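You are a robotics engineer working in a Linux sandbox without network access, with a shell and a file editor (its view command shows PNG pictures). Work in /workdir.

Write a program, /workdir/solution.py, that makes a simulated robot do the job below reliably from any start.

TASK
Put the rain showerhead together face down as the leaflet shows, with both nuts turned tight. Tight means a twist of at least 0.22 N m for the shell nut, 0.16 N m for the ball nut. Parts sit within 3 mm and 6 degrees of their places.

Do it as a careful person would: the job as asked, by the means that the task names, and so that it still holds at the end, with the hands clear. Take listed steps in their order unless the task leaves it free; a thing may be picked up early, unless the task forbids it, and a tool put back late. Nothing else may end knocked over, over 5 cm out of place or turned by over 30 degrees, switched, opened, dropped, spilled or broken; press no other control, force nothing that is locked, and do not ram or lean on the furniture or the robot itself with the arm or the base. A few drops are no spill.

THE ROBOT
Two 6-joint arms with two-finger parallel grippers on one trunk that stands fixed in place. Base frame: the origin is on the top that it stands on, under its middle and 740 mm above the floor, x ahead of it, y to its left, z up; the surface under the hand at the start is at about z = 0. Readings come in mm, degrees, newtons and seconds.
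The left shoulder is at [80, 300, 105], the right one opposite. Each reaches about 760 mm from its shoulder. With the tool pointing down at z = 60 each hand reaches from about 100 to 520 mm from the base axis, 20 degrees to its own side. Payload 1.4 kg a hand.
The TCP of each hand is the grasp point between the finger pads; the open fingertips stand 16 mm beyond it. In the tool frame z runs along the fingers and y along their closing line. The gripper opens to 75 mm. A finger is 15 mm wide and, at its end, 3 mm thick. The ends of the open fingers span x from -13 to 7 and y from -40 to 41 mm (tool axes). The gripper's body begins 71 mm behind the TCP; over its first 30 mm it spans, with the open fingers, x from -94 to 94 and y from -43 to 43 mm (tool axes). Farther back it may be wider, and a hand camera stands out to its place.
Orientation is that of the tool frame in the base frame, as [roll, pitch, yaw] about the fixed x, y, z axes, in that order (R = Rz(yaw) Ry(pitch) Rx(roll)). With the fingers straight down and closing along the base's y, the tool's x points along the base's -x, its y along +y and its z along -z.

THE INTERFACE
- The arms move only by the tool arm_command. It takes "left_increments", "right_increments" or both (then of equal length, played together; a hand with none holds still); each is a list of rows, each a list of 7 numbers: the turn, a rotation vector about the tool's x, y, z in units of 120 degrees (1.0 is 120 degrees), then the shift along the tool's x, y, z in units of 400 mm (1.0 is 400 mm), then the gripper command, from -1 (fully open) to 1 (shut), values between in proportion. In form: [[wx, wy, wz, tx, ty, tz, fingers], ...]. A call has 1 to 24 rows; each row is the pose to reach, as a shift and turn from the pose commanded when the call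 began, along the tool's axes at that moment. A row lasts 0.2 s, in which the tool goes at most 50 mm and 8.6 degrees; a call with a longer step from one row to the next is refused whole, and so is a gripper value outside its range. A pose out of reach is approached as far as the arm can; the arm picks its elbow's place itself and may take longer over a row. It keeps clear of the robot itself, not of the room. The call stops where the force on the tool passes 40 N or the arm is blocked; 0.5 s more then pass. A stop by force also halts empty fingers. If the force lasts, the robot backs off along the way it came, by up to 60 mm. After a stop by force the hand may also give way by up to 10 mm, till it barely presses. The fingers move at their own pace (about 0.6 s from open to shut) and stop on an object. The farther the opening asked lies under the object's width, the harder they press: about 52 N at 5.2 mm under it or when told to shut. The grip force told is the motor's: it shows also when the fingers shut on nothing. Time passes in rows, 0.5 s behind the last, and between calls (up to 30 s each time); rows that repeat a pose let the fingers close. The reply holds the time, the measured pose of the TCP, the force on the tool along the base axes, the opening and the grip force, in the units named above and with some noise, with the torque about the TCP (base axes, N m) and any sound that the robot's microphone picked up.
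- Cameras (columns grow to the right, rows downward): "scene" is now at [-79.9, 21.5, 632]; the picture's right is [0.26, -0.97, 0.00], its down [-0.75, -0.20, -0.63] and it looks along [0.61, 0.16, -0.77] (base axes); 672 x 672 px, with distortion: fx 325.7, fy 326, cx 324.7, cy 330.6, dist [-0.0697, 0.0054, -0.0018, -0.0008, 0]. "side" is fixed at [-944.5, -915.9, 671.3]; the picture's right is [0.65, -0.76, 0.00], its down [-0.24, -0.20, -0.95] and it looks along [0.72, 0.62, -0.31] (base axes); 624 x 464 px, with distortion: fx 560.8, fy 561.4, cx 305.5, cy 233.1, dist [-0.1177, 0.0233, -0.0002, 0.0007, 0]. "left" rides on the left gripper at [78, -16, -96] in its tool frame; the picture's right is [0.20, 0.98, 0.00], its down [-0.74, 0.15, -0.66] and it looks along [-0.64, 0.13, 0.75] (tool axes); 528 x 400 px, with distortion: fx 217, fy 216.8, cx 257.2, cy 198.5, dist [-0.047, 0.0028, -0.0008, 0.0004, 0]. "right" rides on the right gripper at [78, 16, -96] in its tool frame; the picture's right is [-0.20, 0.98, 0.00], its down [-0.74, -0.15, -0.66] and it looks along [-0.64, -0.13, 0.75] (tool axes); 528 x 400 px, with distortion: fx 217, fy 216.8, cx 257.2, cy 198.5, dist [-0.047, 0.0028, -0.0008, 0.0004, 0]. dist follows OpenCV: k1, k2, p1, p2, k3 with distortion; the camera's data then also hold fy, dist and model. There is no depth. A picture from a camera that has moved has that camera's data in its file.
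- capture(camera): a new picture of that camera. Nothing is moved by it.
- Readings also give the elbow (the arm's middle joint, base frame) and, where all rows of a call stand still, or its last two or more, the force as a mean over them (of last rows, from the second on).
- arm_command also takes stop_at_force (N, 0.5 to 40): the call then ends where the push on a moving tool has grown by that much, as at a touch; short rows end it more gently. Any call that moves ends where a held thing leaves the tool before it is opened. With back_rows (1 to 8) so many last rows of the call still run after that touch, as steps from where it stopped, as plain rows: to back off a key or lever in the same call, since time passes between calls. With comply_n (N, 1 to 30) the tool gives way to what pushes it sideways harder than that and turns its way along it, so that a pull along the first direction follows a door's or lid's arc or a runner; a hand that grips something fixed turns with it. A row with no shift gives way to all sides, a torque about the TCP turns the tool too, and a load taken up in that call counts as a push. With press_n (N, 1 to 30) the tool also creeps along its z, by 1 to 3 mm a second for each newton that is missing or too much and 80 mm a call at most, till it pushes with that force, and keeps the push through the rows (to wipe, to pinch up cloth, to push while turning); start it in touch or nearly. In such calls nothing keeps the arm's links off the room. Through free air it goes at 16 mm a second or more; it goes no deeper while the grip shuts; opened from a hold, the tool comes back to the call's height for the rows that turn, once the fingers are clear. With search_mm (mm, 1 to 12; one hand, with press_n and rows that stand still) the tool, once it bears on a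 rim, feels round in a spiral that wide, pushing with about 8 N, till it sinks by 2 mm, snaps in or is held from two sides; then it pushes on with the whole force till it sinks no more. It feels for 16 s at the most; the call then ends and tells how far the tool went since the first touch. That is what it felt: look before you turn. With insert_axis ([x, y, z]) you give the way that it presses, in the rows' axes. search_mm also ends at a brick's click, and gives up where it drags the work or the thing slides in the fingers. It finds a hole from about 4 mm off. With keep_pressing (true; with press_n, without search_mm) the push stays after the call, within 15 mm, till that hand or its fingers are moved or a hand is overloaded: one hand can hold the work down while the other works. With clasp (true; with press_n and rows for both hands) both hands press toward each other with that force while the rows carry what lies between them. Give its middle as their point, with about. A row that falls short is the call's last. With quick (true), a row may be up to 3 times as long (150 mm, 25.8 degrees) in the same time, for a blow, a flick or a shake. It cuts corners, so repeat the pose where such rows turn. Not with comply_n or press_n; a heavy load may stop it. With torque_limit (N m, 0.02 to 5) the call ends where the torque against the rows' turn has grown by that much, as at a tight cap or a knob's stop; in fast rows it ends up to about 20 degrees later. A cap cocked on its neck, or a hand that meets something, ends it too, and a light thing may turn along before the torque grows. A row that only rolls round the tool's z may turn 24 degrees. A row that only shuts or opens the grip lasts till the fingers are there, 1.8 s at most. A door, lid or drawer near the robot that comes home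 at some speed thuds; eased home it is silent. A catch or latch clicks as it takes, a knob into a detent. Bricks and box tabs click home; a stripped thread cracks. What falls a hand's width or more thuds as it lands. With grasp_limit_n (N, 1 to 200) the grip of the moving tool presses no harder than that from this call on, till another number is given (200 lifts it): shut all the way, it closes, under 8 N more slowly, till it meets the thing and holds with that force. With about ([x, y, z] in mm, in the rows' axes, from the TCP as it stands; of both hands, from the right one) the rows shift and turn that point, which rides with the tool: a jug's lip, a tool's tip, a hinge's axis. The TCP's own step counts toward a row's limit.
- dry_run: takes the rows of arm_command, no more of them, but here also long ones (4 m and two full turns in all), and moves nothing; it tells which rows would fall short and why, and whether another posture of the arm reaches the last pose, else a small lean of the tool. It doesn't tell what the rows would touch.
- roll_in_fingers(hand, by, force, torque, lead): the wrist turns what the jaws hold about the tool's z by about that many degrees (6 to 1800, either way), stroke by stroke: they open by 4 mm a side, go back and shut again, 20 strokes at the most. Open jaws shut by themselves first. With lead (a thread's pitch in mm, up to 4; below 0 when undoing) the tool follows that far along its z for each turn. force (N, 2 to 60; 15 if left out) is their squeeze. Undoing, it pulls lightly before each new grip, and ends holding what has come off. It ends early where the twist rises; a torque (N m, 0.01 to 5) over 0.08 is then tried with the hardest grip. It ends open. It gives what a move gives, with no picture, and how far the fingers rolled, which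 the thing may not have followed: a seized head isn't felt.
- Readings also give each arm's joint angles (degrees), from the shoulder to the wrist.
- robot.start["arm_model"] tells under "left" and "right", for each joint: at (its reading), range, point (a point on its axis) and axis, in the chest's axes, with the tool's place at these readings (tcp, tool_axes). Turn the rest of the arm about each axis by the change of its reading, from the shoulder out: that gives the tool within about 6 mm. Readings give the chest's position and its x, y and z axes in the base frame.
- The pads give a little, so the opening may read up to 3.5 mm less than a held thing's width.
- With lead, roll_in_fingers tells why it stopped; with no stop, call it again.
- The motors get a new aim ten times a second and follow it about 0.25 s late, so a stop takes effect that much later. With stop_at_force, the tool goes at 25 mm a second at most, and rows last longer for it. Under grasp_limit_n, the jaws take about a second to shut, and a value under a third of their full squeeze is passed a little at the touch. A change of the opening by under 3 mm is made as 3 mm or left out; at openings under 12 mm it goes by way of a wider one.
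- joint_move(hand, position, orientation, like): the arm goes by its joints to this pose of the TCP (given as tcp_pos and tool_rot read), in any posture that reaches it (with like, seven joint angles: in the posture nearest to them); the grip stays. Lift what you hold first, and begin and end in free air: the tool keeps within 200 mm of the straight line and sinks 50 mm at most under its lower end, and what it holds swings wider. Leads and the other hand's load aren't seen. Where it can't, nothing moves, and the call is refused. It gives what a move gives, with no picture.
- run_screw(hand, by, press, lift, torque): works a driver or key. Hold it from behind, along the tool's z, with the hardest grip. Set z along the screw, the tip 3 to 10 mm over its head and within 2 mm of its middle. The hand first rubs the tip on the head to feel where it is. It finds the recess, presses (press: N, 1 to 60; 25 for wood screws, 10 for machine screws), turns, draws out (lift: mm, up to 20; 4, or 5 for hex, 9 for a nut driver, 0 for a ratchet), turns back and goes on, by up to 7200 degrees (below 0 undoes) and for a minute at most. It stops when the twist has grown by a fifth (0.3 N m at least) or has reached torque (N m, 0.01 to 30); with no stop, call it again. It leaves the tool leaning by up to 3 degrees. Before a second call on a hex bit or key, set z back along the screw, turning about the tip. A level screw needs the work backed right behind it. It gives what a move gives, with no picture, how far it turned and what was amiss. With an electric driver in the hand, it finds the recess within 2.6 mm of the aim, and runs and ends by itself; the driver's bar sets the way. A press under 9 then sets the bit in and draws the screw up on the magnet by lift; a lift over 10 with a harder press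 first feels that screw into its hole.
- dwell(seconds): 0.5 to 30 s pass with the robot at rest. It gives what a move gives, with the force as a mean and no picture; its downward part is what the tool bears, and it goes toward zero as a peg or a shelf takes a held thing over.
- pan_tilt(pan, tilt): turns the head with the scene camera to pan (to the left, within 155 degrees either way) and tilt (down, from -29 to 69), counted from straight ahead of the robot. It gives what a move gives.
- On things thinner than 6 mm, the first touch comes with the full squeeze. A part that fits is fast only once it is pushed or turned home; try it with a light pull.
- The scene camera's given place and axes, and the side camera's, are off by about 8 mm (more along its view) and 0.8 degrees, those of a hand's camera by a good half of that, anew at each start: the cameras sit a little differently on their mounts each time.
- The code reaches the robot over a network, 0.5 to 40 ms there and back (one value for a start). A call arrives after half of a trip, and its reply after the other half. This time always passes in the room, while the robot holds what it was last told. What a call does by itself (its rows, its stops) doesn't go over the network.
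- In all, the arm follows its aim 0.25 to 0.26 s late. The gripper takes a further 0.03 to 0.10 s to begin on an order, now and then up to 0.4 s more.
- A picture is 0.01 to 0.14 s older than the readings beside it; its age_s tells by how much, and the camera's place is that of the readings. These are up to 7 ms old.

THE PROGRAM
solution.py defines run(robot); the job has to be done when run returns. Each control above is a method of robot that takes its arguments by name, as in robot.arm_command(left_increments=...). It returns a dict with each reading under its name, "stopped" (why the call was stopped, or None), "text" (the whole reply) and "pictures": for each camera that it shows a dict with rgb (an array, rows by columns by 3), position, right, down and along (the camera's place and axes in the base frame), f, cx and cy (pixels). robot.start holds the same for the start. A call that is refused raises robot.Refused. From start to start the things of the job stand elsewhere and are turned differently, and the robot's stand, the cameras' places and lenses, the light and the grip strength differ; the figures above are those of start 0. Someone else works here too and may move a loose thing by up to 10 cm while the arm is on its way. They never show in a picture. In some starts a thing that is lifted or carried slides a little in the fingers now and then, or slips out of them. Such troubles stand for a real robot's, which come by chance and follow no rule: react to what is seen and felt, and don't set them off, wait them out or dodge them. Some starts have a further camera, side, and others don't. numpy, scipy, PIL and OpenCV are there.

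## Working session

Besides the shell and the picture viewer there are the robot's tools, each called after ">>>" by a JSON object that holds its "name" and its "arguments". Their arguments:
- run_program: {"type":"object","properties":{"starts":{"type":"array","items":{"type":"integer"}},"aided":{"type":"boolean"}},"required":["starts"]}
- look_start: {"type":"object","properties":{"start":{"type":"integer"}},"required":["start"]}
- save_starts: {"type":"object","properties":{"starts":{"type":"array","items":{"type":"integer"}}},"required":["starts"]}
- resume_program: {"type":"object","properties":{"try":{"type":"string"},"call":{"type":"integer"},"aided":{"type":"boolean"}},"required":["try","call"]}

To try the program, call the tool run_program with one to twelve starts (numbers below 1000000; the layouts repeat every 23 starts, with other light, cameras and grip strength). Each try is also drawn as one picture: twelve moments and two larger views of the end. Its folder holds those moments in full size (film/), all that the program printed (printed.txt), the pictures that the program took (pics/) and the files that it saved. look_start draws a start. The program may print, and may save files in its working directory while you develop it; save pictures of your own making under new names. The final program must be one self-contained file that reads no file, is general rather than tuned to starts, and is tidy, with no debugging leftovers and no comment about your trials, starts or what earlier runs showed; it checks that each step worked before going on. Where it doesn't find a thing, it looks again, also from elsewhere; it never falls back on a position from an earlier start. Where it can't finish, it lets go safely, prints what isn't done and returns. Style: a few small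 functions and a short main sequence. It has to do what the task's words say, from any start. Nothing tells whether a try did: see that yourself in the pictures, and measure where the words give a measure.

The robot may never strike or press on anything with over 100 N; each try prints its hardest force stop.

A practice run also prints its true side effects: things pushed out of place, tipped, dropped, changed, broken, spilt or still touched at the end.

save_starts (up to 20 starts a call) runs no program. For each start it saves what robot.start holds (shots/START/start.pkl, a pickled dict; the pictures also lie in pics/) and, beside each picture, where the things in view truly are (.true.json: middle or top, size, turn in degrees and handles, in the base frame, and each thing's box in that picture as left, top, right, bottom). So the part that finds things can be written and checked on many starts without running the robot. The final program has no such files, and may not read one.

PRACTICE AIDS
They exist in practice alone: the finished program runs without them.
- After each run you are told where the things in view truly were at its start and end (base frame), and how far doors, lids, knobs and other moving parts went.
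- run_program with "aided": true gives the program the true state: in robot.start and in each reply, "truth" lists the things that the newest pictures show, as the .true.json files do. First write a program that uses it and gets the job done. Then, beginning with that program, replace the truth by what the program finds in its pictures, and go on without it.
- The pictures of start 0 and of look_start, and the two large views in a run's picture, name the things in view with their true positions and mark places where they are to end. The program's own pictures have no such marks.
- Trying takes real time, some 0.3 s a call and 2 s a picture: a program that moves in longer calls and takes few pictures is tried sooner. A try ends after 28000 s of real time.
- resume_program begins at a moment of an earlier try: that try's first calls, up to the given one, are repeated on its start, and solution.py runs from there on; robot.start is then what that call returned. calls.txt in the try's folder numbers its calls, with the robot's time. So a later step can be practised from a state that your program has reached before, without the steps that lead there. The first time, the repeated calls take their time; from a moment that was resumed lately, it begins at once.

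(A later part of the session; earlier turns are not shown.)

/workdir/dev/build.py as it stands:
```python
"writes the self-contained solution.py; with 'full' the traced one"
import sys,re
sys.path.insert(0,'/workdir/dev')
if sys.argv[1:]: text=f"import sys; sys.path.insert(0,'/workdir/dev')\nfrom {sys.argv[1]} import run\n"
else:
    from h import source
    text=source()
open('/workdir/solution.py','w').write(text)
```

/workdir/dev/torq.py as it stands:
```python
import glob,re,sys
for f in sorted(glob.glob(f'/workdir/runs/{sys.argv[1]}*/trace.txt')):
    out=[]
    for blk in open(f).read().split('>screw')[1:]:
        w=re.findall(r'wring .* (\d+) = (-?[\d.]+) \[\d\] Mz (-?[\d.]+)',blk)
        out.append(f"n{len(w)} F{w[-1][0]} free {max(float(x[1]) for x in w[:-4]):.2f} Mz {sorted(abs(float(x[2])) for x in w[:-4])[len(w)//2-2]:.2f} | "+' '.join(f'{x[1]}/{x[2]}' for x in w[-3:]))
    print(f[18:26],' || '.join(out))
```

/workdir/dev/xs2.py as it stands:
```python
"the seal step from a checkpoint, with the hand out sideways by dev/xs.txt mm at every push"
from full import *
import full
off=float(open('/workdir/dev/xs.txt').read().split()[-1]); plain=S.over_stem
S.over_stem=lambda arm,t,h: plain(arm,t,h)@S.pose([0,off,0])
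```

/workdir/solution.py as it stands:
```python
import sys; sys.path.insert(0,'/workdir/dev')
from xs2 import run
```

```bash
cd /workdir; sed -n 1,12p dev/fake.py | cut -c1-200; sed -n 53,90p dev/fake.py | cut -c1-220; python dev/fake.py 14 | tail -2 | cut -c1-200
```

```text
"offline smoke test: ideal robot, truth-based matches. usage: fake.py START [drop probability]"
import sys; sys.path.insert(0,'/workdir/dev')
from h import *
from lays import layout
full=__import__(os.environ.get('PROG','full')); S=full.S; globals().update({k:v for k,v in vars(S).items() if k[0]!='_'})
s=int(sys.argv[1]); P=float(sys.argv[2]) if sys.argv[2:] else 0; rng=np.random.default_rng(s); ST={t.name:t for t in STEPS}
class Fake:
    class Refused(Exception): pass
    def __init__(r):
        r.start=pickle.load(open(f'/workdir/shots/{s}/start.pkl','rb')); r.t=0
        r.T={h:pose(r.start[h+'_tcp_pos'],Rotation.from_euler('xyz',r.start[h+'_tool_rot'],degrees=True).as_matrix()) for h in BASES}; r.aim=dict(r.T)
        r.gap={h:75. for h in BASES}; r.held={h:None for h in BASES}; L=layout(s)
    def capture(r,camera): return r.reply(pictures={camera:r.start['pictures'][camera]})
F=Fake(); real=S.World.match; patches0=S.patches
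def match(w,pic,cam,part,*a,**k):
    if rng.random()<.1: real(w,pic,cam,part,*a,**k)
    E,H=part.seen_from(cam); C=H@w.spread@H.T; p=min((p for p in F.P if p.name==part.name),key=lambda p:norm((p.T-part.pose())[:3,3])); T=inverse(cam.pose())@p.T
    if not pic.shows(T[None,:3,3],-10)[0]: return None
    per=part.shape.period; y=bearing((inverse(T)@E)[:3,0]); T=T@upright(0,y-wrap(y,per) if per else y); d=difference(E,T); su=d@np.linalg.solve(C+np.eye(6)*.5,d); ok=su<25
    return types.SimpleNamespace(T=T,information=np.diag([9,9,9,1,1,per>0]),tug=np.zeros(6),marks=part.shape.marks,surprise=su,agreement=.9 if ok else .1,colour=1.,good=ok)
def patches(eye,part):
    if rng.random()<.1: patches0(eye,part)
    return [(1,apply(p.T,part.shape.middle)) for p in F.P if p.name==part.name and (p is F.P[0] or norm((p.T-F.P[0].T)[:2,3])>60)]
S.World.match=match; S.patches=patches; pr=S.Arm.pressing; S.Arm.pressing=lambda *a:pr(*a)*.01
os.makedirs(f'/tmp/fake/{s}',exist_ok=True); os.chdir(f'/tmp/fake/{s}'); full.run(F)
L=open('trace.txt').read(); print(s,'done',sum('True' in l for l in L.split('\n') if ' END ' in l),L.split('\n')[-2]); print(L[L.index('Traceback'):].split(' END ')[0][-700:] if 'Traceback' in L else '',end='')
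stem seal: the work is not where it was
14 done 8  711  138 TIME real 4.17 cpu 4.50
```

```bash
cd /workdir; : > dev/ck.txt; sed -i "79a\\    if hasattr(S,'push_down'): trace(S,'push_down')" dev/h.py; sed -n 74,84p dev/h.py | cut -c1-170; (python dev/fake.py 14 & python dev/fake.py 20 0.01; wait) | grep done
```

```text
        if parts: say('look',cam.parent if hasattr(cam.parent,'hand') else 'S',*[f"{'' if p in seen else '#'}{p.name.split()[0][:2]}{p.name.split()[1][:4]}:{f.agreement:.
        r.note('seen',[(p.name,p in seen,f.T,f.marks.astype(np.float32),f.agreement) for p,f in G.ms]); return seen
    S.World.observe=o
    trace(S.Arm,'poise',extra=lambda s,T,p,*a,**k:[s.wrist_correction(T,p)[1]])
    trace(S.Arm,'dip',extra=lambda s,T,p,*a,**k:[s.wrist_correction(T,p)[1],np.array(G.reply[s.hand+'_wrist_force']),cmp(s.load) if s.load else ''])
    trace(S.Arm,'press',extra=lambda s,T,p,*a,**k:[s.wrist_correction(T,p)[1],cmp(s.load) if s.load else ''])
    if hasattr(S,'push_down'): trace(S,'push_down')
    trace(S.Arm,'shut',extra=lambda s,f:[s.gap,G.reply[s.hand+'_gripper_force']])
    trace(S.Arm,'travel',extra=lambda s,T:[s.position()-T[:3,3]])
    for n in 'take_hold ease_home set_down insert slide_home push_seal fit screw move survey search drag_nearer recover inspect examine'.split(): trace(S,n,True)
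    for n in 'choose_grasp'.split(): trace(S,n)
14 done 16  932  779 TIME real 30.08 cpu 29.99
20 done 16 1070  941 TIME real 36.09 cpu 36.09
```

```bash
cd /workdir; cp -r src bak/src_076; python dev/build.py full; cat dev/ck.txt solution.py
```

```text
import sys; sys.path.insert(0,'/workdir/dev')
from full import run
```

>>> {"name": "run_program", "arguments": {"starts": [103,142,143,155,158,159,160,161,162,163], "aided": true}}

```text
start 103: the program ran to its end; ended at 1276 s after 1039 calls; force stops 0; side effects: none; picture: runs/076_start103/film.png
truly, at the start (base frame, mm): face plate middle [327.0, -167.0, 38.0], turned 9.0 degrees; nozzle pad middle [516.0, -254.0, 10.0], turned -161.0 degrees; nozzle pad middle [226.0, -382.0, 10.0], turned -5.0 degrees; nozzle pad middle [538.0, -583.0, 10.0], turned -90.0 degrees; nozzle pad middle [459.0, -387.0, 10.0], turned -168.0 degrees; nozzle pad middle [379.0, -310.0, 10.0], turned 89.0 degrees; nozzle pad middle [302.0, -578.0, 10.0], turned -83.0 degrees; jet ring middle [322.0, -476.0, 4.0], turned 6.0 degrees; spreader disc middle [140.0, -115.0, 7.0], turned -87.0 degrees; stem seal middle [437.0, -504.0, 4.0], turned -3.0 degrees; back shell middle [472.0, 200.0, 17.0], turned -68.0 degrees; flow limiter middle [544.0, -165.0, 6.0], turned -157.0 degrees; ball seat middle [529.0, -333.0, 5.0], turned -50.0 degrees; ball joint middle [463.0, -87.0, 20.0], turned 4.0 degrees; inlet strainer middle [191.0, 296.0, 8.0], turned 55.0 degrees; shell nut middle [361.0, 21.0, 5.0], turned 168.0 degrees
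truly, at the end (base frame, mm): face plate middle [223.0, 3.0, 38.0], turned -121.0 degrees; nozzle pad middle [248.0, 46.0, 13.0], turned 59.0 degrees; nozzle pad middle [198.0, -39.0, 13.0], turned -121.0 degrees; nozzle pad middle [273.0, 2.0, 13.0], turned -1.0 degrees; nozzle pad middle [200.0, 47.0, 13.0], turned 118.0 degrees; nozzle pad middle [246.0, -40.0, 13.0], turned -62.0 degrees; nozzle pad middle [173.0, 5.0, 13.0], turned 179.0 degrees; jet ring middle [223.0, 3.0, 7.0], turned -59.0 degrees; spreader disc middle [223.0, 2.0, 19.0], turned 118.0 degrees; stem seal middle [223.0, 4.0, 30.0], turned -76.0 degrees; back shell middle [223.0, 3.0, 31.0], turned 73.0 degrees; flow limiter middle [223.0, 3.0, 74.0], turned 145.0 degrees; ball seat middle [223.0, 3.0, 81.0], turned -90.0 degrees; ball joint middle [223.0, 2.0, 101.0], turned -58.0 degrees; inlet strainer middle [223.0, 2.0, 121.0], turned 44.0 degrees; shell nut middle [223.0, 3.0, 54.0], turned -15.0 degrees

start 142: the program ran to its end; ended at 1376 s after 1083 calls; force stops 0; side effects: none; picture: runs/076_start142/film.png
truly, at the start (base frame, mm): face plate middle [378.0, 56.0, 38.0], turned -92.0 degrees; nozzle pad middle [266.0, 92.0, 10.0], turned -1.0 degrees; nozzle pad middle [372.0, -393.0, 10.0], turned -66.0 degrees; nozzle pad middle [425.0, -88.0, 10.0], turned -120.0 degrees; nozzle pad middle [179.0, -238.0, 10.0], turned -173.0 degrees; nozzle pad middle [362.0, -273.0, 10.0], turned 62.0 degrees; nozzle pad middle [480.0, -326.0, 10.0], turned -55.0 degrees; jet ring middle [535.0, -23.0, 4.0], turned -158.0 degrees; spreader disc middle [155.0, 131.0, 7.0], turned -96.0 degrees; stem seal middle [246.0, -29.0, 4.0], turned -4.0 degrees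; back shell middle [456.0, 376.0, 17.0], turned -90.0 degrees; flow limiter middle [232.0, -166.0, 6.0], turned 14.0 degrees; ball seat middle [563.0, -318.0, 5.0], turned -154.0 degrees; ball joint middle [292.0, 533.0, 20.0], turned -106.0 degrees; inlet strainer middle [344.0, 531.0, 8.0], turned 51.0 degrees; shell nut middle [510.0, 228.0, 5.0], turned -4.0 degrees
truly, at the end (base frame, mm): face plate middle [229.0, 11.0, 38.0], turned 64.0 degrees; nozzle pad middle [181.0, 7.0, 13.0], turned -176.0 degrees; nozzle pad middle [279.0, 14.0, 13.0], turned 3.0 degrees; nozzle pad middle [252.0, 55.0, 13.0], turned 62.0 degrees; nozzle pad middle [202.0, 53.0, 13.0], turned 123.0 degrees; nozzle pad middle [257.0, -30.0, 13.0], turned -57.0 degrees; nozzle pad middle [208.0, -33.0, 13.0], turned -116.0 degrees; jet ring middle [230.0, 10.0, 7.0], turned -14.0 degrees; spreader disc middle [230.0, 10.0, 19.0], turned 63.0 degrees; stem seal middle [229.0, 11.0, 30.0], turned -172.0 degrees; back shell middle [230.0, 11.0, 31.0], turned 16.0 degrees; flow limiter middle [229.0, 11.0, 74.0], turned -69.0 degrees; ball seat middle [229.0, 11.0, 81.0], turned 169.0 degrees; ball joint middle [229.0, 11.0, 101.0], turned 40.0 degrees; inlet strainer middle [230.0, 11.0, 121.0], turned -57.0 degrees; shell nut middle [229.0, 11.0, 54.0], turned 113.0 degrees
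jet ring: the nozzle pad is not where it was
nozzle pad: the right arm stopped: out of reach
spreader disc: the left arm stopped: stopped in row 11 (left hand): the held thing left the tool; the commanded pose is now the measured one

start 143: the program ran to its end; ended at 1284 s after 1032 calls; force stops 0; side effects: none; picture: runs/076_start143/film.png
truly, at the start (base frame, mm): face plate middle [339.0, 66.0, 38.0], turned 174.0 degrees; nozzle pad middle [489.0, 117.0, 10.0], turned -169.0 degrees; nozzle pad middle [308.0, -93.0, 10.0], turned 104.0 degrees; nozzle pad middle [516.0, -262.0, 10.0], turned 154.0 degrees; nozzle pad middle [489.0, 312.0, 10.0], turned 132.0 degrees; nozzle pad middle [448.0, -151.0, 10.0], turned -139.0 degrees; nozzle pad middle [328.0, -189.0, 10.0], turned 113.0 degrees; jet ring middle [144.0, 25.0, 4.0], turned -153.0 degrees; spreader disc middle [326.0, 288.0, 7.0], turned 5.0 degrees; stem seal middle [461.0, -52.0, 4.0], turned 166.0 degrees; back shell middle [262.0, 530.0, 17.0], turned -84.0 degrees; flow limiter middle [210.0, -152.0, 6.0], turned -37.0 degrees; ball seat middle [117.0, -128.0, 5.0], turned -9.0 degrees; ball joint middle [454.0, 199.0, 20.0], turned 158.0 degrees; inlet strainer middle [249.0, 657.0, 8.0], turned 82.0 degrees; shell nut middle [209.0, 228.0, 5.0], turned -73.0 degrees
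truly, at the end (base frame, mm): face plate middle [238.0, 14.0, 38.0], turned -38.0 degrees; nozzle pad middle [231.0, -36.0, 13.0], turned -98.0 degrees; nozzle pad middle [193.0, -4.0, 13.0], turned -158.0 degrees; nozzle pad middle [284.0, 32.0, 13.0], turned 21.0 degrees; nozzle pad middle [245.0, 63.0, 13.0], turned 81.0 degrees; nozzle pad middle [277.0, -17.0, 13.0], turned -38.0 degrees; jet ring middle [238.0, 14.0, 7.0], turned -13.0 degrees; spreader disc middle [237.0, 13.0, 19.0], turned 142.0 degrees; stem seal middle [238.0, 14.0, 30.0], turned 8.0 degrees; back shell middle [238.0, 13.0, 31.0], turned -23.0 degrees; flow limiter middle [238.0, 14.0, 74.0], turned -137.0 degrees; ball seat middle [238.0, 13.0, 81.0], turned -106.0 degrees; ball joint middle [237.0, 13.0, 101.0], turned -3.0 degrees; inlet strainer middle [237.0, 13.0, 121.0], turned -29.0 degrees; shell nut middle [238.0, 14.0, 54.0], turned 19.0 degrees; ball nut middle [238.0, 14.0, 83.0], turned -108.0 degrees
nozzle pad: the nozzle pad is not where it was

start 155: the program ran to its end; ended at 1246 s after 1038 calls; force stops 0; side effects: none; picture: runs/076_start155/film.png
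truly, at the start (base frame, mm): face plate middle [396.0, 81.0, 38.0], turned -76.0 degrees; nozzle pad middle [386.0, -61.0, 10.0], turned -138.0 degrees; nozzle pad middle [199.0, -148.0, 10.0], turned -81.0 degrees; nozzle pad middle [516.0, -52.0, 10.0], turned 120.0 degrees; nozzle pad middle [375.0, 274.0, 10.0], turned 3.0 degrees; nozzle pad middle [212.0, 7.0, 10.0], turned -19.0 degrees; nozzle pad middle [422.0, -166.0, 10.0], turned -167.0 degrees; jet ring middle [518.0, 185.0, 4.0], turned 90.0 degrees; spreader disc middle [168.0, 170.0, 7.0], turned -167.0 degrees; stem seal middle [612.0, -318.0, 4.0], turned 89.0 degrees; back shell middle [275.0, 507.0, 17.0], turned 169.0 degrees; flow limiter middle [426.0, -295.0, 6.0], turned -57.0 degrees; ball seat middle [277.0, -159.0, 5.0], turned -63.0 degrees; ball joint middle [304.0, 237.0, 20.0], turned -53.0 degrees; inlet strainer middle [228.0, 332.0, 8.0], turned -21.0 degrees; shell nut middle [557.0, 84.0, 5.0], turned -38.0 degrees
truly, at the end (base frame, mm): face plate middle [234.0, 9.0, 38.0], turned 64.0 degrees; nozzle pad middle [283.0, 14.0, 13.0], turned 4.0 degrees; nozzle pad middle [256.0, 54.0, 13.0], turned 64.0 degrees; nozzle pad middle [212.0, -35.0, 13.0], turned -117.0 degrees; nozzle pad middle [185.0, 6.0, 13.0], turned -176.0 degrees; nozzle pad middle [207.0, 51.0, 13.0], turned 124.0 degrees; jet ring middle [233.0, 10.0, 7.0], turned 175.0 degrees; spreader disc middle [234.0, 9.0, 19.0], turned -56.0 degrees; stem seal middle [234.0, 10.0, 30.0], turned -36.0 degrees; back shell middle [233.0, 9.0, 31.0], turned 174.0 degrees; flow limiter middle [234.0, 10.0, 74.0], turned -101.0 degrees; ball seat middle [234.0, 9.0, 81.0], turned -157.0 degrees; ball joint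 middle [234.0, 9.0, 101.0], turned 134.0 degrees; inlet strainer middle [235.0, 10.0, 121.0], turned -130.0 degrees; shell nut middle [234.0, 9.0, 54.0], turned 81.0 degrees; ball nut middle [234.0, 9.0, 83.0], turned -17.0 degrees

start 158: the program ran to its end; ended at 1348 s after 1162 calls; force stops 0; side effects: none; picture: runs/076_start158/film.png
truly, at the start (base frame, mm): face plate middle [396.0, 236.0, 38.0], turned -103.0 degrees; nozzle pad middle [570.0, 252.0, 10.0], turned -79.0 degrees; nozzle pad middle [190.0, 170.0, 10.0], turned 128.0 degrees; nozzle pad middle [388.0, -236.0, 10.0], turned -119.0 degrees; nozzle pad middle [152.0, -233.0, 10.0], turned 82.0 degrees; nozzle pad middle [328.0, -29.0, 10.0], turned 176.0 degrees; nozzle pad middle [444.0, 86.0, 10.0], turned 150.0 degrees; jet ring middle [113.0, 58.0, 4.0], turned -98.0 degrees; spreader disc middle [404.0, 443.0, 7.0], turned 174.0 degrees; stem seal middle [235.0, -72.0, 4.0], turned 115.0 degrees; back shell middle [329.0, 729.0, 17.0], turned -120.0 degrees; flow limiter middle [515.0, 93.0, 6.0], turned 49.0 degrees; ball seat middle [587.0, -37.0, 5.0], turned -95.0 degrees; ball joint middle [469.0, 606.0, 20.0], turned 71.0 degrees; inlet strainer middle [538.0, 542.0, 8.0], turned 87.0 degrees; shell nut middle [577.0, 385.0, 5.0], turned -18.0 degrees
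truly, at the end (base frame, mm): face plate middle [233.0, 7.0, 38.0], turned 12.0 degrees; nozzle pad middle [200.0, 42.0, 13.0], turned 132.0 degrees; nozzle pad middle [218.0, -41.0, 13.0], turned -106.0 degrees; nozzle pad middle [249.0, 54.0, 13.0], turned 71.0 degrees; nozzle pad middle [185.0, -4.0, 13.0], turned -167.0 degrees; nozzle pad middle [282.0, 18.0, 13.0], turned 13.0 degrees; nozzle pad middle [266.0, -31.0, 13.0], turned -47.0 degrees; jet ring middle [234.0, 7.0, 7.0], turned 94.0 degrees; spreader disc middle [233.0, 7.0, 19.0], turned -109.0 degrees; stem seal middle [233.0, 6.0, 30.0], turned -41.0 degrees; back shell middle [233.0, 7.0, 31.0], turned -70.0 degrees; flow limiter middle [234.0, 7.0, 74.0], turned -105.0 degrees; ball seat middle [234.0, 6.0, 81.0], turned 170.0 degrees; ball joint middle [234.0, 6.0, 101.0], turned -152.0 degrees; inlet strainer middle [234.0, 6.0, 121.0], turned -9.0 degrees; shell nut middle [233.0, 7.0, 54.0], turned 60.0 degrees
nozzle pad: the nozzle pad is not where it was

start 159: the program ran to its end; ended at 1483 s after 1217 calls; force stops 0; side effects: none; picture: runs/076_start159/film.png
truly, at the start (base frame, mm): face plate middle [464.0, 213.0, 38.0], turned -134.0 degrees; nozzle pad middle [275.0, 6.0, 10.0], turned -15.0 degrees; nozzle pad middle [325.0, 320.0, 10.0], turned 148.0 degrees; nozzle pad middle [167.0, 43.0, 10.0], turned -96.0 degrees; nozzle pad middle [544.0, 90.0, 10.0], turned -12.0 degrees; nozzle pad middle [278.0, -283.0, 10.0], turned -30.0 degrees; nozzle pad middle [246.0, -101.0, 10.0], turned 61.0 degrees; jet ring middle [269.0, 230.0, 4.0], turned 31.0 degrees; spreader disc middle [372.0, 502.0, 7.0], turned -31.0 degrees; stem seal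 middle [132.0, -66.0, 4.0], turned 5.0 degrees; back shell middle [808.0, 344.0, 17.0], turned -10.0 degrees; flow limiter middle [43.0, 95.0, 6.0], turned 128.0 degrees; ball seat middle [349.0, -82.0, 5.0], turned -147.0 degrees; ball joint middle [641.0, 496.0, 20.0], turned -157.0 degrees; inlet strainer middle [540.0, 704.0, 8.0], turned 156.0 degrees; shell nut middle [430.0, 6.0, 5.0], turned -134.0 degrees
truly, at the end (base frame, mm): face plate middle [228.0, 13.0, 38.0], turned 16.0 degrees; nozzle pad middle [240.0, 62.0, 13.0], turned 74.0 degrees; nozzle pad middle [216.0, -35.0, 13.0], turned -104.0 degrees; nozzle pad middle [276.0, 26.0, 13.0], turned 15.0 degrees; nozzle pad middle [192.0, 48.0, 13.0], turned 136.0 degrees; nozzle pad middle [180.0, 0.0, 13.0], turned -164.0 degrees; nozzle pad middle [263.0, -21.0, 13.0], turned -44.0 degrees; jet ring middle [228.0, 13.0, 7.0], turned -171.0 degrees; spreader disc middle [228.0, 13.0, 19.0], turned 76.0 degrees; stem seal middle [228.0, 14.0, 30.0], turned -163.0 degrees; back shell middle [227.0, 14.0, 31.0], turned 127.0 degrees; flow limiter middle [227.0, 14.0, 74.0], turned -14.0 degrees; ball seat middle [228.0, 14.0, 81.0], turned 134.0 degrees; ball joint middle [228.0, 14.0, 101.0], turned 33.0 degrees; inlet strainer middle [228.0, 15.0, 121.0], turned 49.0 degrees; shell nut middle [228.0, 13.0, 54.0], turned 38.0 degrees

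start 160: the program ran to its end; ended at 1391 s after 1180 calls; force stops 0; side effects: none; picture: runs/076_start160/film.png
truly, at the start (base frame, mm): face plate middle [389.0, -8.0, 38.0], turned 153.0 degrees; nozzle pad middle [236.0, 89.0, 10.0], turned 91.0 degrees; nozzle pad middle [158.0, -217.0, 10.0], turned -7.0 degrees; nozzle pad middle [247.0, -338.0, 10.0], turned -101.0 degrees; nozzle pad middle [278.0, -162.0, 10.0], turned -9.0 degrees; nozzle pad middle [195.0, 22.0, 10.0], turned 92.0 degrees; nozzle pad middle [497.0, -262.0, 10.0], turned -9.0 degrees; jet ring middle [207.0, -67.0, 4.0], turned 91.0 degrees; spreader disc middle [359.0, 216.0, 7.0], turned -20.0 degrees; stem seal middle [335.0, -475.0, 4.0], turned -179.0 degrees; back shell middle [437.0, 425.0, 17.0], turned 3.0 degrees; flow limiter middle [492.0, -337.0, 6.0], turned 41.0 degrees; ball seat middle [504.0, -386.0, 5.0], turned 80.0 degrees; ball joint middle [524.0, 231.0, 20.0], turned -175.0 degrees; inlet strainer middle [591.0, 177.0, 8.0], turned -168.0 degrees; shell nut middle [542.0, 130.0, 5.0], turned -84.0 degrees
truly, at the end (base frame, mm): face plate middle [225.0, 8.0, 38.0], turned -39.0 degrees; nozzle pad middle [271.0, 27.0, 13.0], turned 22.0 degrees; nozzle pad middle [186.0, 38.0, 13.0], turned 141.0 degrees; nozzle pad middle [179.0, -10.0, 13.0], turned -158.0 degrees; nozzle pad middle [232.0, 57.0, 13.0], turned 83.0 degrees; jet ring middle [224.0, 9.0, 7.0], turned -67.0 degrees; spreader disc middle [225.0, 8.0, 19.0], turned 141.0 degrees; stem seal middle [225.0, 9.0, 30.0], turned 115.0 degrees; back shell middle [225.0, 8.0, 31.0], turned 106.0 degrees; flow limiter middle [225.0, 8.0, 74.0], turned 8.0 degrees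; ball seat middle [225.0, 9.0, 81.0], turned 47.0 degrees; ball joint middle [225.0, 9.0, 101.0], turned 33.0 degrees; inlet strainer middle [225.0, 9.0, 121.0], turned 137.0 degrees; shell nut middle [225.0, 8.0, 54.0], turned 52.0 degrees; ball nut middle [225.0, 8.0, 83.0], turned 129.0 degrees
spreader disc: the left arm stopped: stopped in row 1 (left hand): the held thing left the tool; the commanded pose is now the measured one
spreader disc: the spreader disc is not where it was

start 161: the program ran to its end; ended at 1263 s after 1027 calls; force stops 0; side effects: none; picture: runs/076_start161/film.png
truly, at the start (base frame, mm): face plate middle [323.0, 190.0, 38.0], turned -17.0 degrees; nozzle pad middle [359.0, 17.0, 10.0], turned -28.0 degrees; nozzle pad middle [315.0, -261.0, 10.0], turned -72.0 degrees; nozzle pad middle [401.0, -191.0, 10.0], turned 173.0 degrees; nozzle pad middle [211.0, -181.0, 10.0], turned -58.0 degrees; nozzle pad middle [508.0, -92.0, 10.0], turned 169.0 degrees; nozzle pad middle [224.0, 28.0, 10.0], turned -143.0 degrees; jet ring middle [471.0, 76.0, 4.0], turned -144.0 degrees; spreader disc middle [208.0, 426.0, 7.0], turned -156.0 degrees; stem seal middle [196.0, -78.0, 4.0], turned 14.0 degrees; back shell middle [317.0, 733.0, 17.0], turned 1.0 degrees; flow limiter middle [490.0, -3.0, 6.0], turned -94.0 degrees; ball seat middle [551.0, -188.0, 5.0], turned 93.0 degrees; ball joint middle [471.0, 449.0, 20.0], turned 122.0 degrees; inlet strainer middle [286.0, 608.0, 8.0], turned -172.0 degrees; shell nut middle [524.0, 317.0, 5.0], turned -86.0 degrees
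truly, at the end (base frame, mm): face plate middle [231.0, 9.0, 38.0], turned 119.0 degrees; nozzle pad middle [205.0, -34.0, 13.0], turned -122.0 degrees; nozzle pad middle [207.0, 53.0, 13.0], turned 119.0 degrees; nozzle pad middle [280.0, 9.0, 13.0], turned -1.0 degrees; nozzle pad middle [181.0, 10.0, 13.0], turned 178.0 degrees; nozzle pad middle [257.0, 52.0, 13.0], turned 59.0 degrees; spreader disc middle [231.0, 9.0, 19.0], turned -122.0 degrees; stem seal middle [231.0, 10.0, 30.0], turned -171.0 degrees; back shell middle [231.0, 9.0, 31.0], turned 60.0 degrees; ball joint middle [231.0, 9.0, 101.0], turned -84.0 degrees; inlet strainer middle [230.0, 9.0, 121.0], turned 76.0 degrees; shell nut middle [231.0, 9.0, 54.0], turned 6.0 degrees; ball nut middle [231.0, 9.0, 83.0], turned -52.0 degrees

start 162: the program ran to its end; ended at 1279 s after 1025 calls; force stops 0; side effects: none; picture: runs/076_start162/film.png
truly, at the start (base frame, mm): face plate middle [368.0, 69.0, 38.0], turned -60.0 degrees; nozzle pad middle [301.0, -132.0, 10.0], turned -76.0 degrees; nozzle pad middle [158.0, 47.0, 10.0], turned 119.0 degrees; nozzle pad middle [194.0, -121.0, 10.0], turned 92.0 degrees; nozzle pad middle [537.0, -209.0, 10.0], turned -102.0 degrees; nozzle pad middle [416.0, -200.0, 10.0], turned 145.0 degrees; nozzle pad middle [398.0, -322.0, 10.0], turned -143.0 degrees; jet ring middle [525.0, 80.0, 4.0], turned -48.0 degrees; spreader disc middle [354.0, 293.0, 7.0], turned -109.0 degrees; stem seal middle [510.0, -59.0, 4.0], turned 15.0 degrees; back shell middle [582.0, 466.0, 17.0], turned 133.0 degrees; flow limiter middle [314.0, -330.0, 6.0], turned -12.0 degrees; ball seat middle [504.0, -271.0, 5.0], turned 93.0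 degrees; ball joint middle [511.0, 149.0, 20.0], turned -79.0 degrees; inlet strainer middle [238.0, 405.0, 8.0], turned -73.0 degrees; shell nut middle [574.0, 294.0, 5.0], turned 38.0 degrees
truly, at the end (base frame, mm): face plate middle [235.0, 7.0, 38.0], turned 85.0 degrees; nozzle pad middle [191.0, -13.0, 13.0], turned -155.0 degrees; nozzle pad middle [231.0, -42.0, 13.0], turned -95.0 degrees; nozzle pad middle [276.0, -21.0, 13.0], turned -36.0 degrees; nozzle pad middle [240.0, 56.0, 13.0], turned 84.0 degrees; jet ring middle [235.0, 7.0, 7.0], turned 95.0 degrees; spreader disc middle [236.0, 7.0, 19.0], turned 25.0 degrees; stem seal middle [235.0, 7.0, 30.0], turned -136.0 degrees; back shell middle [235.0, 7.0, 31.0], turned -146.0 degrees; ball joint middle [235.0, 7.0, 101.0], turned 122.0 degrees; inlet strainer middle [235.0, 7.0, 121.0], turned 163.0 degrees; shell nut middle [235.0, 7.0, 54.0], turned 130.0 degrees; ball nut middle [235.0, 7.0, 83.0], turned 16.0 degrees
jet ring: the nozzle pad is not where it was

start 163: the program ran to its end; ended at 1365 s after 1106 calls; force stops 0; side effects: none; picture: runs/076_start163/film.png
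truly, at the start (base frame, mm): face plate middle [421.0, -174.0, 38.0], turned -58.0 degrees; nozzle pad middle [394.0, -339.0, 10.0], turned -171.0 degrees; nozzle pad middle [218.0, -267.0, 10.0], turned -56.0 degrees; nozzle pad middle [348.0, -641.0, 10.0], turned 177.0 degrees; nozzle pad middle [448.0, -426.0, 10.0], turned -6.0 degrees; nozzle pad middle [643.0, -585.0, 10.0], turned 163.0 degrees; nozzle pad middle [479.0, -548.0, 10.0], turned -82.0 degrees; jet ring middle [282.0, -498.0, 4.0], turned -83.0 degrees; spreader disc middle [186.0, 81.0, 7.0], turned -148.0 degrees; stem seal middle [580.0, -326.0, 4.0], turned -156.0 degrees; back shell middle [408.0, 136.0, 17.0], turned 178.0 degrees; flow limiter middle [215.0, -405.0, 6.0], turned 3.0 degrees; ball seat middle [550.0, -451.0, 5.0], turned 145.0 degrees; ball joint middle [185.0, -144.0, 20.0], turned 115.0 degrees; inlet strainer middle [439.0, -1.0, 8.0], turned 158.0 degrees; shell nut middle [511.0, 11.0, 5.0], turned 8.0 degrees
truly, at the end (base frame, mm): face plate middle [225.0, 9.0, 38.0], turned 161.0 degrees; nozzle pad middle [217.0, 58.0, 13.0], turned 101.0 degrees; nozzle pad middle [179.0, 25.0, 13.0], turned 162.0 degrees; nozzle pad middle [263.0, 42.0, 13.0], turned 41.0 degrees; nozzle pad middle [235.0, -39.0, 13.0], turned -79.0 degrees; nozzle pad middle [272.0, -6.0, 13.0], turned -19.0 degrees; nozzle pad middle [189.0, -23.0, 13.0], turned -139.0 degrees; jet ring middle [226.0, 9.0, 7.0], turned -160.0 degrees; spreader disc middle [226.0, 9.0, 19.0], turned 41.0 degrees; stem seal middle [226.0, 10.0, 30.0], turned 92.0 degrees; back shell middle [225.0, 8.0, 31.0], turned -42.0 degrees; flow limiter middle [226.0, 9.0, 74.0], turned -11.0 degrees; ball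 seat middle [226.0, 9.0, 81.0], turned 100.0 degrees; ball joint middle [225.0, 9.0, 101.0], turned 26.0 degrees; inlet strainer middle [225.0, 9.0, 121.0], turned 177.0 degrees; shell nut middle [225.0, 9.0, 54.0], turned -156.0 degrees
```

```bash
cd /workdir/dev; python pushes.py 076 | sed 's/[0-9]*r z/z/g' | cut -c1-150; for s in 160 161 162; do echo "-- $s"; grep "find_in_place" ../runs/076_start$s/trace.txt | sed 's/  */ /g' | awk '{n=$4; i=index($0,"TRUE"); print n, substr($0,i+5,32)}' | sed 's/ y[-0-9]*//; s/ pl.*//; s/nozzle_//' | tr '\n' ';' | cut -c1-900; echo; done; python torq.py 076 | cut -c1-170 | head -24
```

```text
076_103 r z74 F8 s52 | z51 F10 s30 | z50 F24 s30
076_142 r z83 F16 s63 | z71 F16 s52 | z60 F16 s40 | z50 F17 s30 | z49 F22 s30
076_143 r z83 F13 s60 | z65 F13 s42 | z53 F15 s30 | z52 F23 s30
076_155 r z74 F8 s54 | z50 F9 s30 | z49 F23 s30
076_158 r z80 F13 s60 | z64 F14 s43 | z51 F15 s30 | z50 F24 s30
076_159 r z83 F12 s60 | z66 F12 s44 | z53 F14 s30 | z52 F23 s30
076_160 r z74 F8 s52 | z52 F12 s30 | z50 F24 s30
076_161 r z78 F11 s56 | z56 F10 s33 | z51 F22 s30 | z51 F24 s30
076_162 r z83 F14 s60 | z70 F15 s47 | z56 F15 s34 | z52 F20 s30 | z52 F25 s30
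076_163 r z74 F10 s53 | z50 F12 s30 | z49 F23 s30
-- 160
jet_ring r 1.0 z [3.0, 12.0] t0;pad r 48.3 z [3.0, 23.0] t0;pad r 50.2 z [3.0, 23.0] t0;pad r 51.0 z [3.0, 23.0] t0;pad r 48.1 z [3.0, 23.0] t0;pad r 49.5 z [3.0, 23.0] t0;pad r 49.7 z [3.0, 23.0] t0;spreader_disc r 0.0 z [12.0, 26.0] t0;stem_seal r 1.0 z [70.0, 85.0] t8;stem_seal r 1.0 z [26.0, 34.0] t0;back_shell r 0.0 z [14.0, 49.0] t0;shell_nut r 0.0 z [55.0, 66.0] t0;shell_nut r 0.0 z [49.0, 60.0] t0;flow_limiter r 0.0 z [68.0, 80.0] t0;ball_seat r 1.0 z [76.0, 86.0] t0;ball_joint r 1.0 z [82.0, 121.0] t0;ball_nut  1188 find_in_place ball_nut bal;ball_nut  1333 find_in_place ball_nut bal;inlet_strainer r 1.0 z [113.0, 129.0] t0 p;

-- 161
jet_ring r 0.0 z [3.0, 12.0] t0;pad r 50.1 z [3.0, 23.0] t0;pad r 49.2 z [3.0, 23.0] t0;pad r 50.2 z [3.0, 23.0] t0;pad r 49.6 z [3.0, 23.0] t0;pad r 48.8 z [3.0, 23.0] t0;pad r 49.2 z [3.0, 23.0] t0;spreader_disc r 1.0 z [12.0, 26.0] t0;stem_seal r 0.0 z [73.0, 83.0] t2;stem_seal r 1.0 z [26.0, 34.0] t0;back_shell r 1.0 z [14.0, 49.0] t0;shell_nut r 0.0 z [55.0, 66.0] t0;shell_nut r 0.0 z [49.0, 60.0] t0;flow_limiter r 1.0 z [68.0, 80.0] t0;ball_seat r 1.0 z [76.0, 86.0] t0;ball_joint r 1.0 z [82.0, 121.0] t0;ball_nut  1064 find_in_place ball_nut bal;ball_nut  1207 find_in_place ball_nut bal;inlet_strainer r 1.0 z [113.0, 129.0] t0;

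-- 162
jet_ring r 0.0 z [3.0, 12.0] t0;pad r 49.2 z [3.0, 23.0] t0;pad r 48.4 z [3.0, 23.0] t0;pad r 48.6 z [3.0, 23.0] t0;pad r 50.0 z [3.0, 23.0] t0;pad r 50.2 z [3.0, 23.0] t0;pad r 49.8 z [3.0, 23.0] t0;spreader_disc r 1.0 z [12.0, 26.0] t0;stem_seal r 1.0 z [74.0, 83.0] t1;stem_seal r 1.0 z [26.0, 34.0] t0;back_shell r 1.0 z [14.0, 49.0] t0;shell_nut r 0.0 z [55.0, 66.0] t0;shell_nut r 0.0 z [49.0, 60.0] t0;flow_limiter r 0.0 z [68.0, 80.0] t0;ball_seat r 1.0 z [76.0, 86.0] t0;ball_joint r 1.4 z [82.0, 121.0] t0 p;ball_nut  1075 find_in_place ball_nut bal;ball_nut  1221 find_in_place ball_nut bal;inlet_strainer r 0.0 z [113.0, 129.0] t0 p;

start103 n23 F12 free 0.04 Mz 0.12 | -0.04/0.10 0.36/0.54 0.41/0.65 || n18 F12 free -0.04 Mz 0.08 | 0.04/0.24 0.42/0.69 0.45/0.67
start142 n23 F12 free 0.00 Mz 0.08 | -0.03/0.13 0.41/0.64 0.39/0.65 || n18 F12 free -0.05 Mz 0.08 | -0.18/-0.04 0.50/0.66 0.43/0.76
start143 n23 F12 free -0.02 Mz 0.10 | -0.04/0.08 0.40/0.66 0.38/0.60 || n18 F12 free 0.03 Mz 0.09 | 0.09/0.22 0.45/0.67 0.46/0.71
start155 n23 F12 free -0.03 Mz 0.09 | -0.07/0.13 0.33/0.60 0.38/0.70 || n18 F12 free -0.07 Mz 0.11 | -0.03/0.22 0.40/0.68 0.43/0.69
start158 n23 F12 free 0.01 Mz 0.12 | -0.05/0.14 0.37/0.65 0.38/0.66 || n18 F12 free -0.06 Mz 0.10 | 0.07/0.32 0.40/0.70 0.36/0.62
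start159 n23 F12 free -0.01 Mz 0.10 | -0.06/0.08 0.41/0.63 0.42/0.62 || n18 F12 free 0.02 Mz 0.11 | 0.07/0.20 0.50/0.65 0.52/0.72
start160 n23 F12 free -0.03 Mz 0.11 | -0.08/0.13 0.36/0.58 0.36/0.62 || n18 F12 free -0.03 Mz 0.09 | 0.10/0.18 0.44/0.65 0.44/0.69
start161 n23 F12 free 0.07 Mz 0.11 | 0.03/0.12 0.47/0.65 0.44/0.66 || n18 F12 free -0.02 Mz 0.11 | 0.05/0.22 0.49/0.72 0.46/0.71
start162 n23 F12 free -0.01 Mz 0.10 | -0.01/0.14 0.40/0.71 0.37/0.60 || n18 F12 free -0.01 Mz 0.11 | 0.04/0.24 0.42/0.71 0.40/0.71
start163 n23 F12 free -0.01 Mz 0.10 | -0.11/0.06 0.41/0.61 0.40/0.59 || n18 F12 free -0.09 Mz 0.11 | 0.07/0.33 0.36/0.62 0.39/0.71
```

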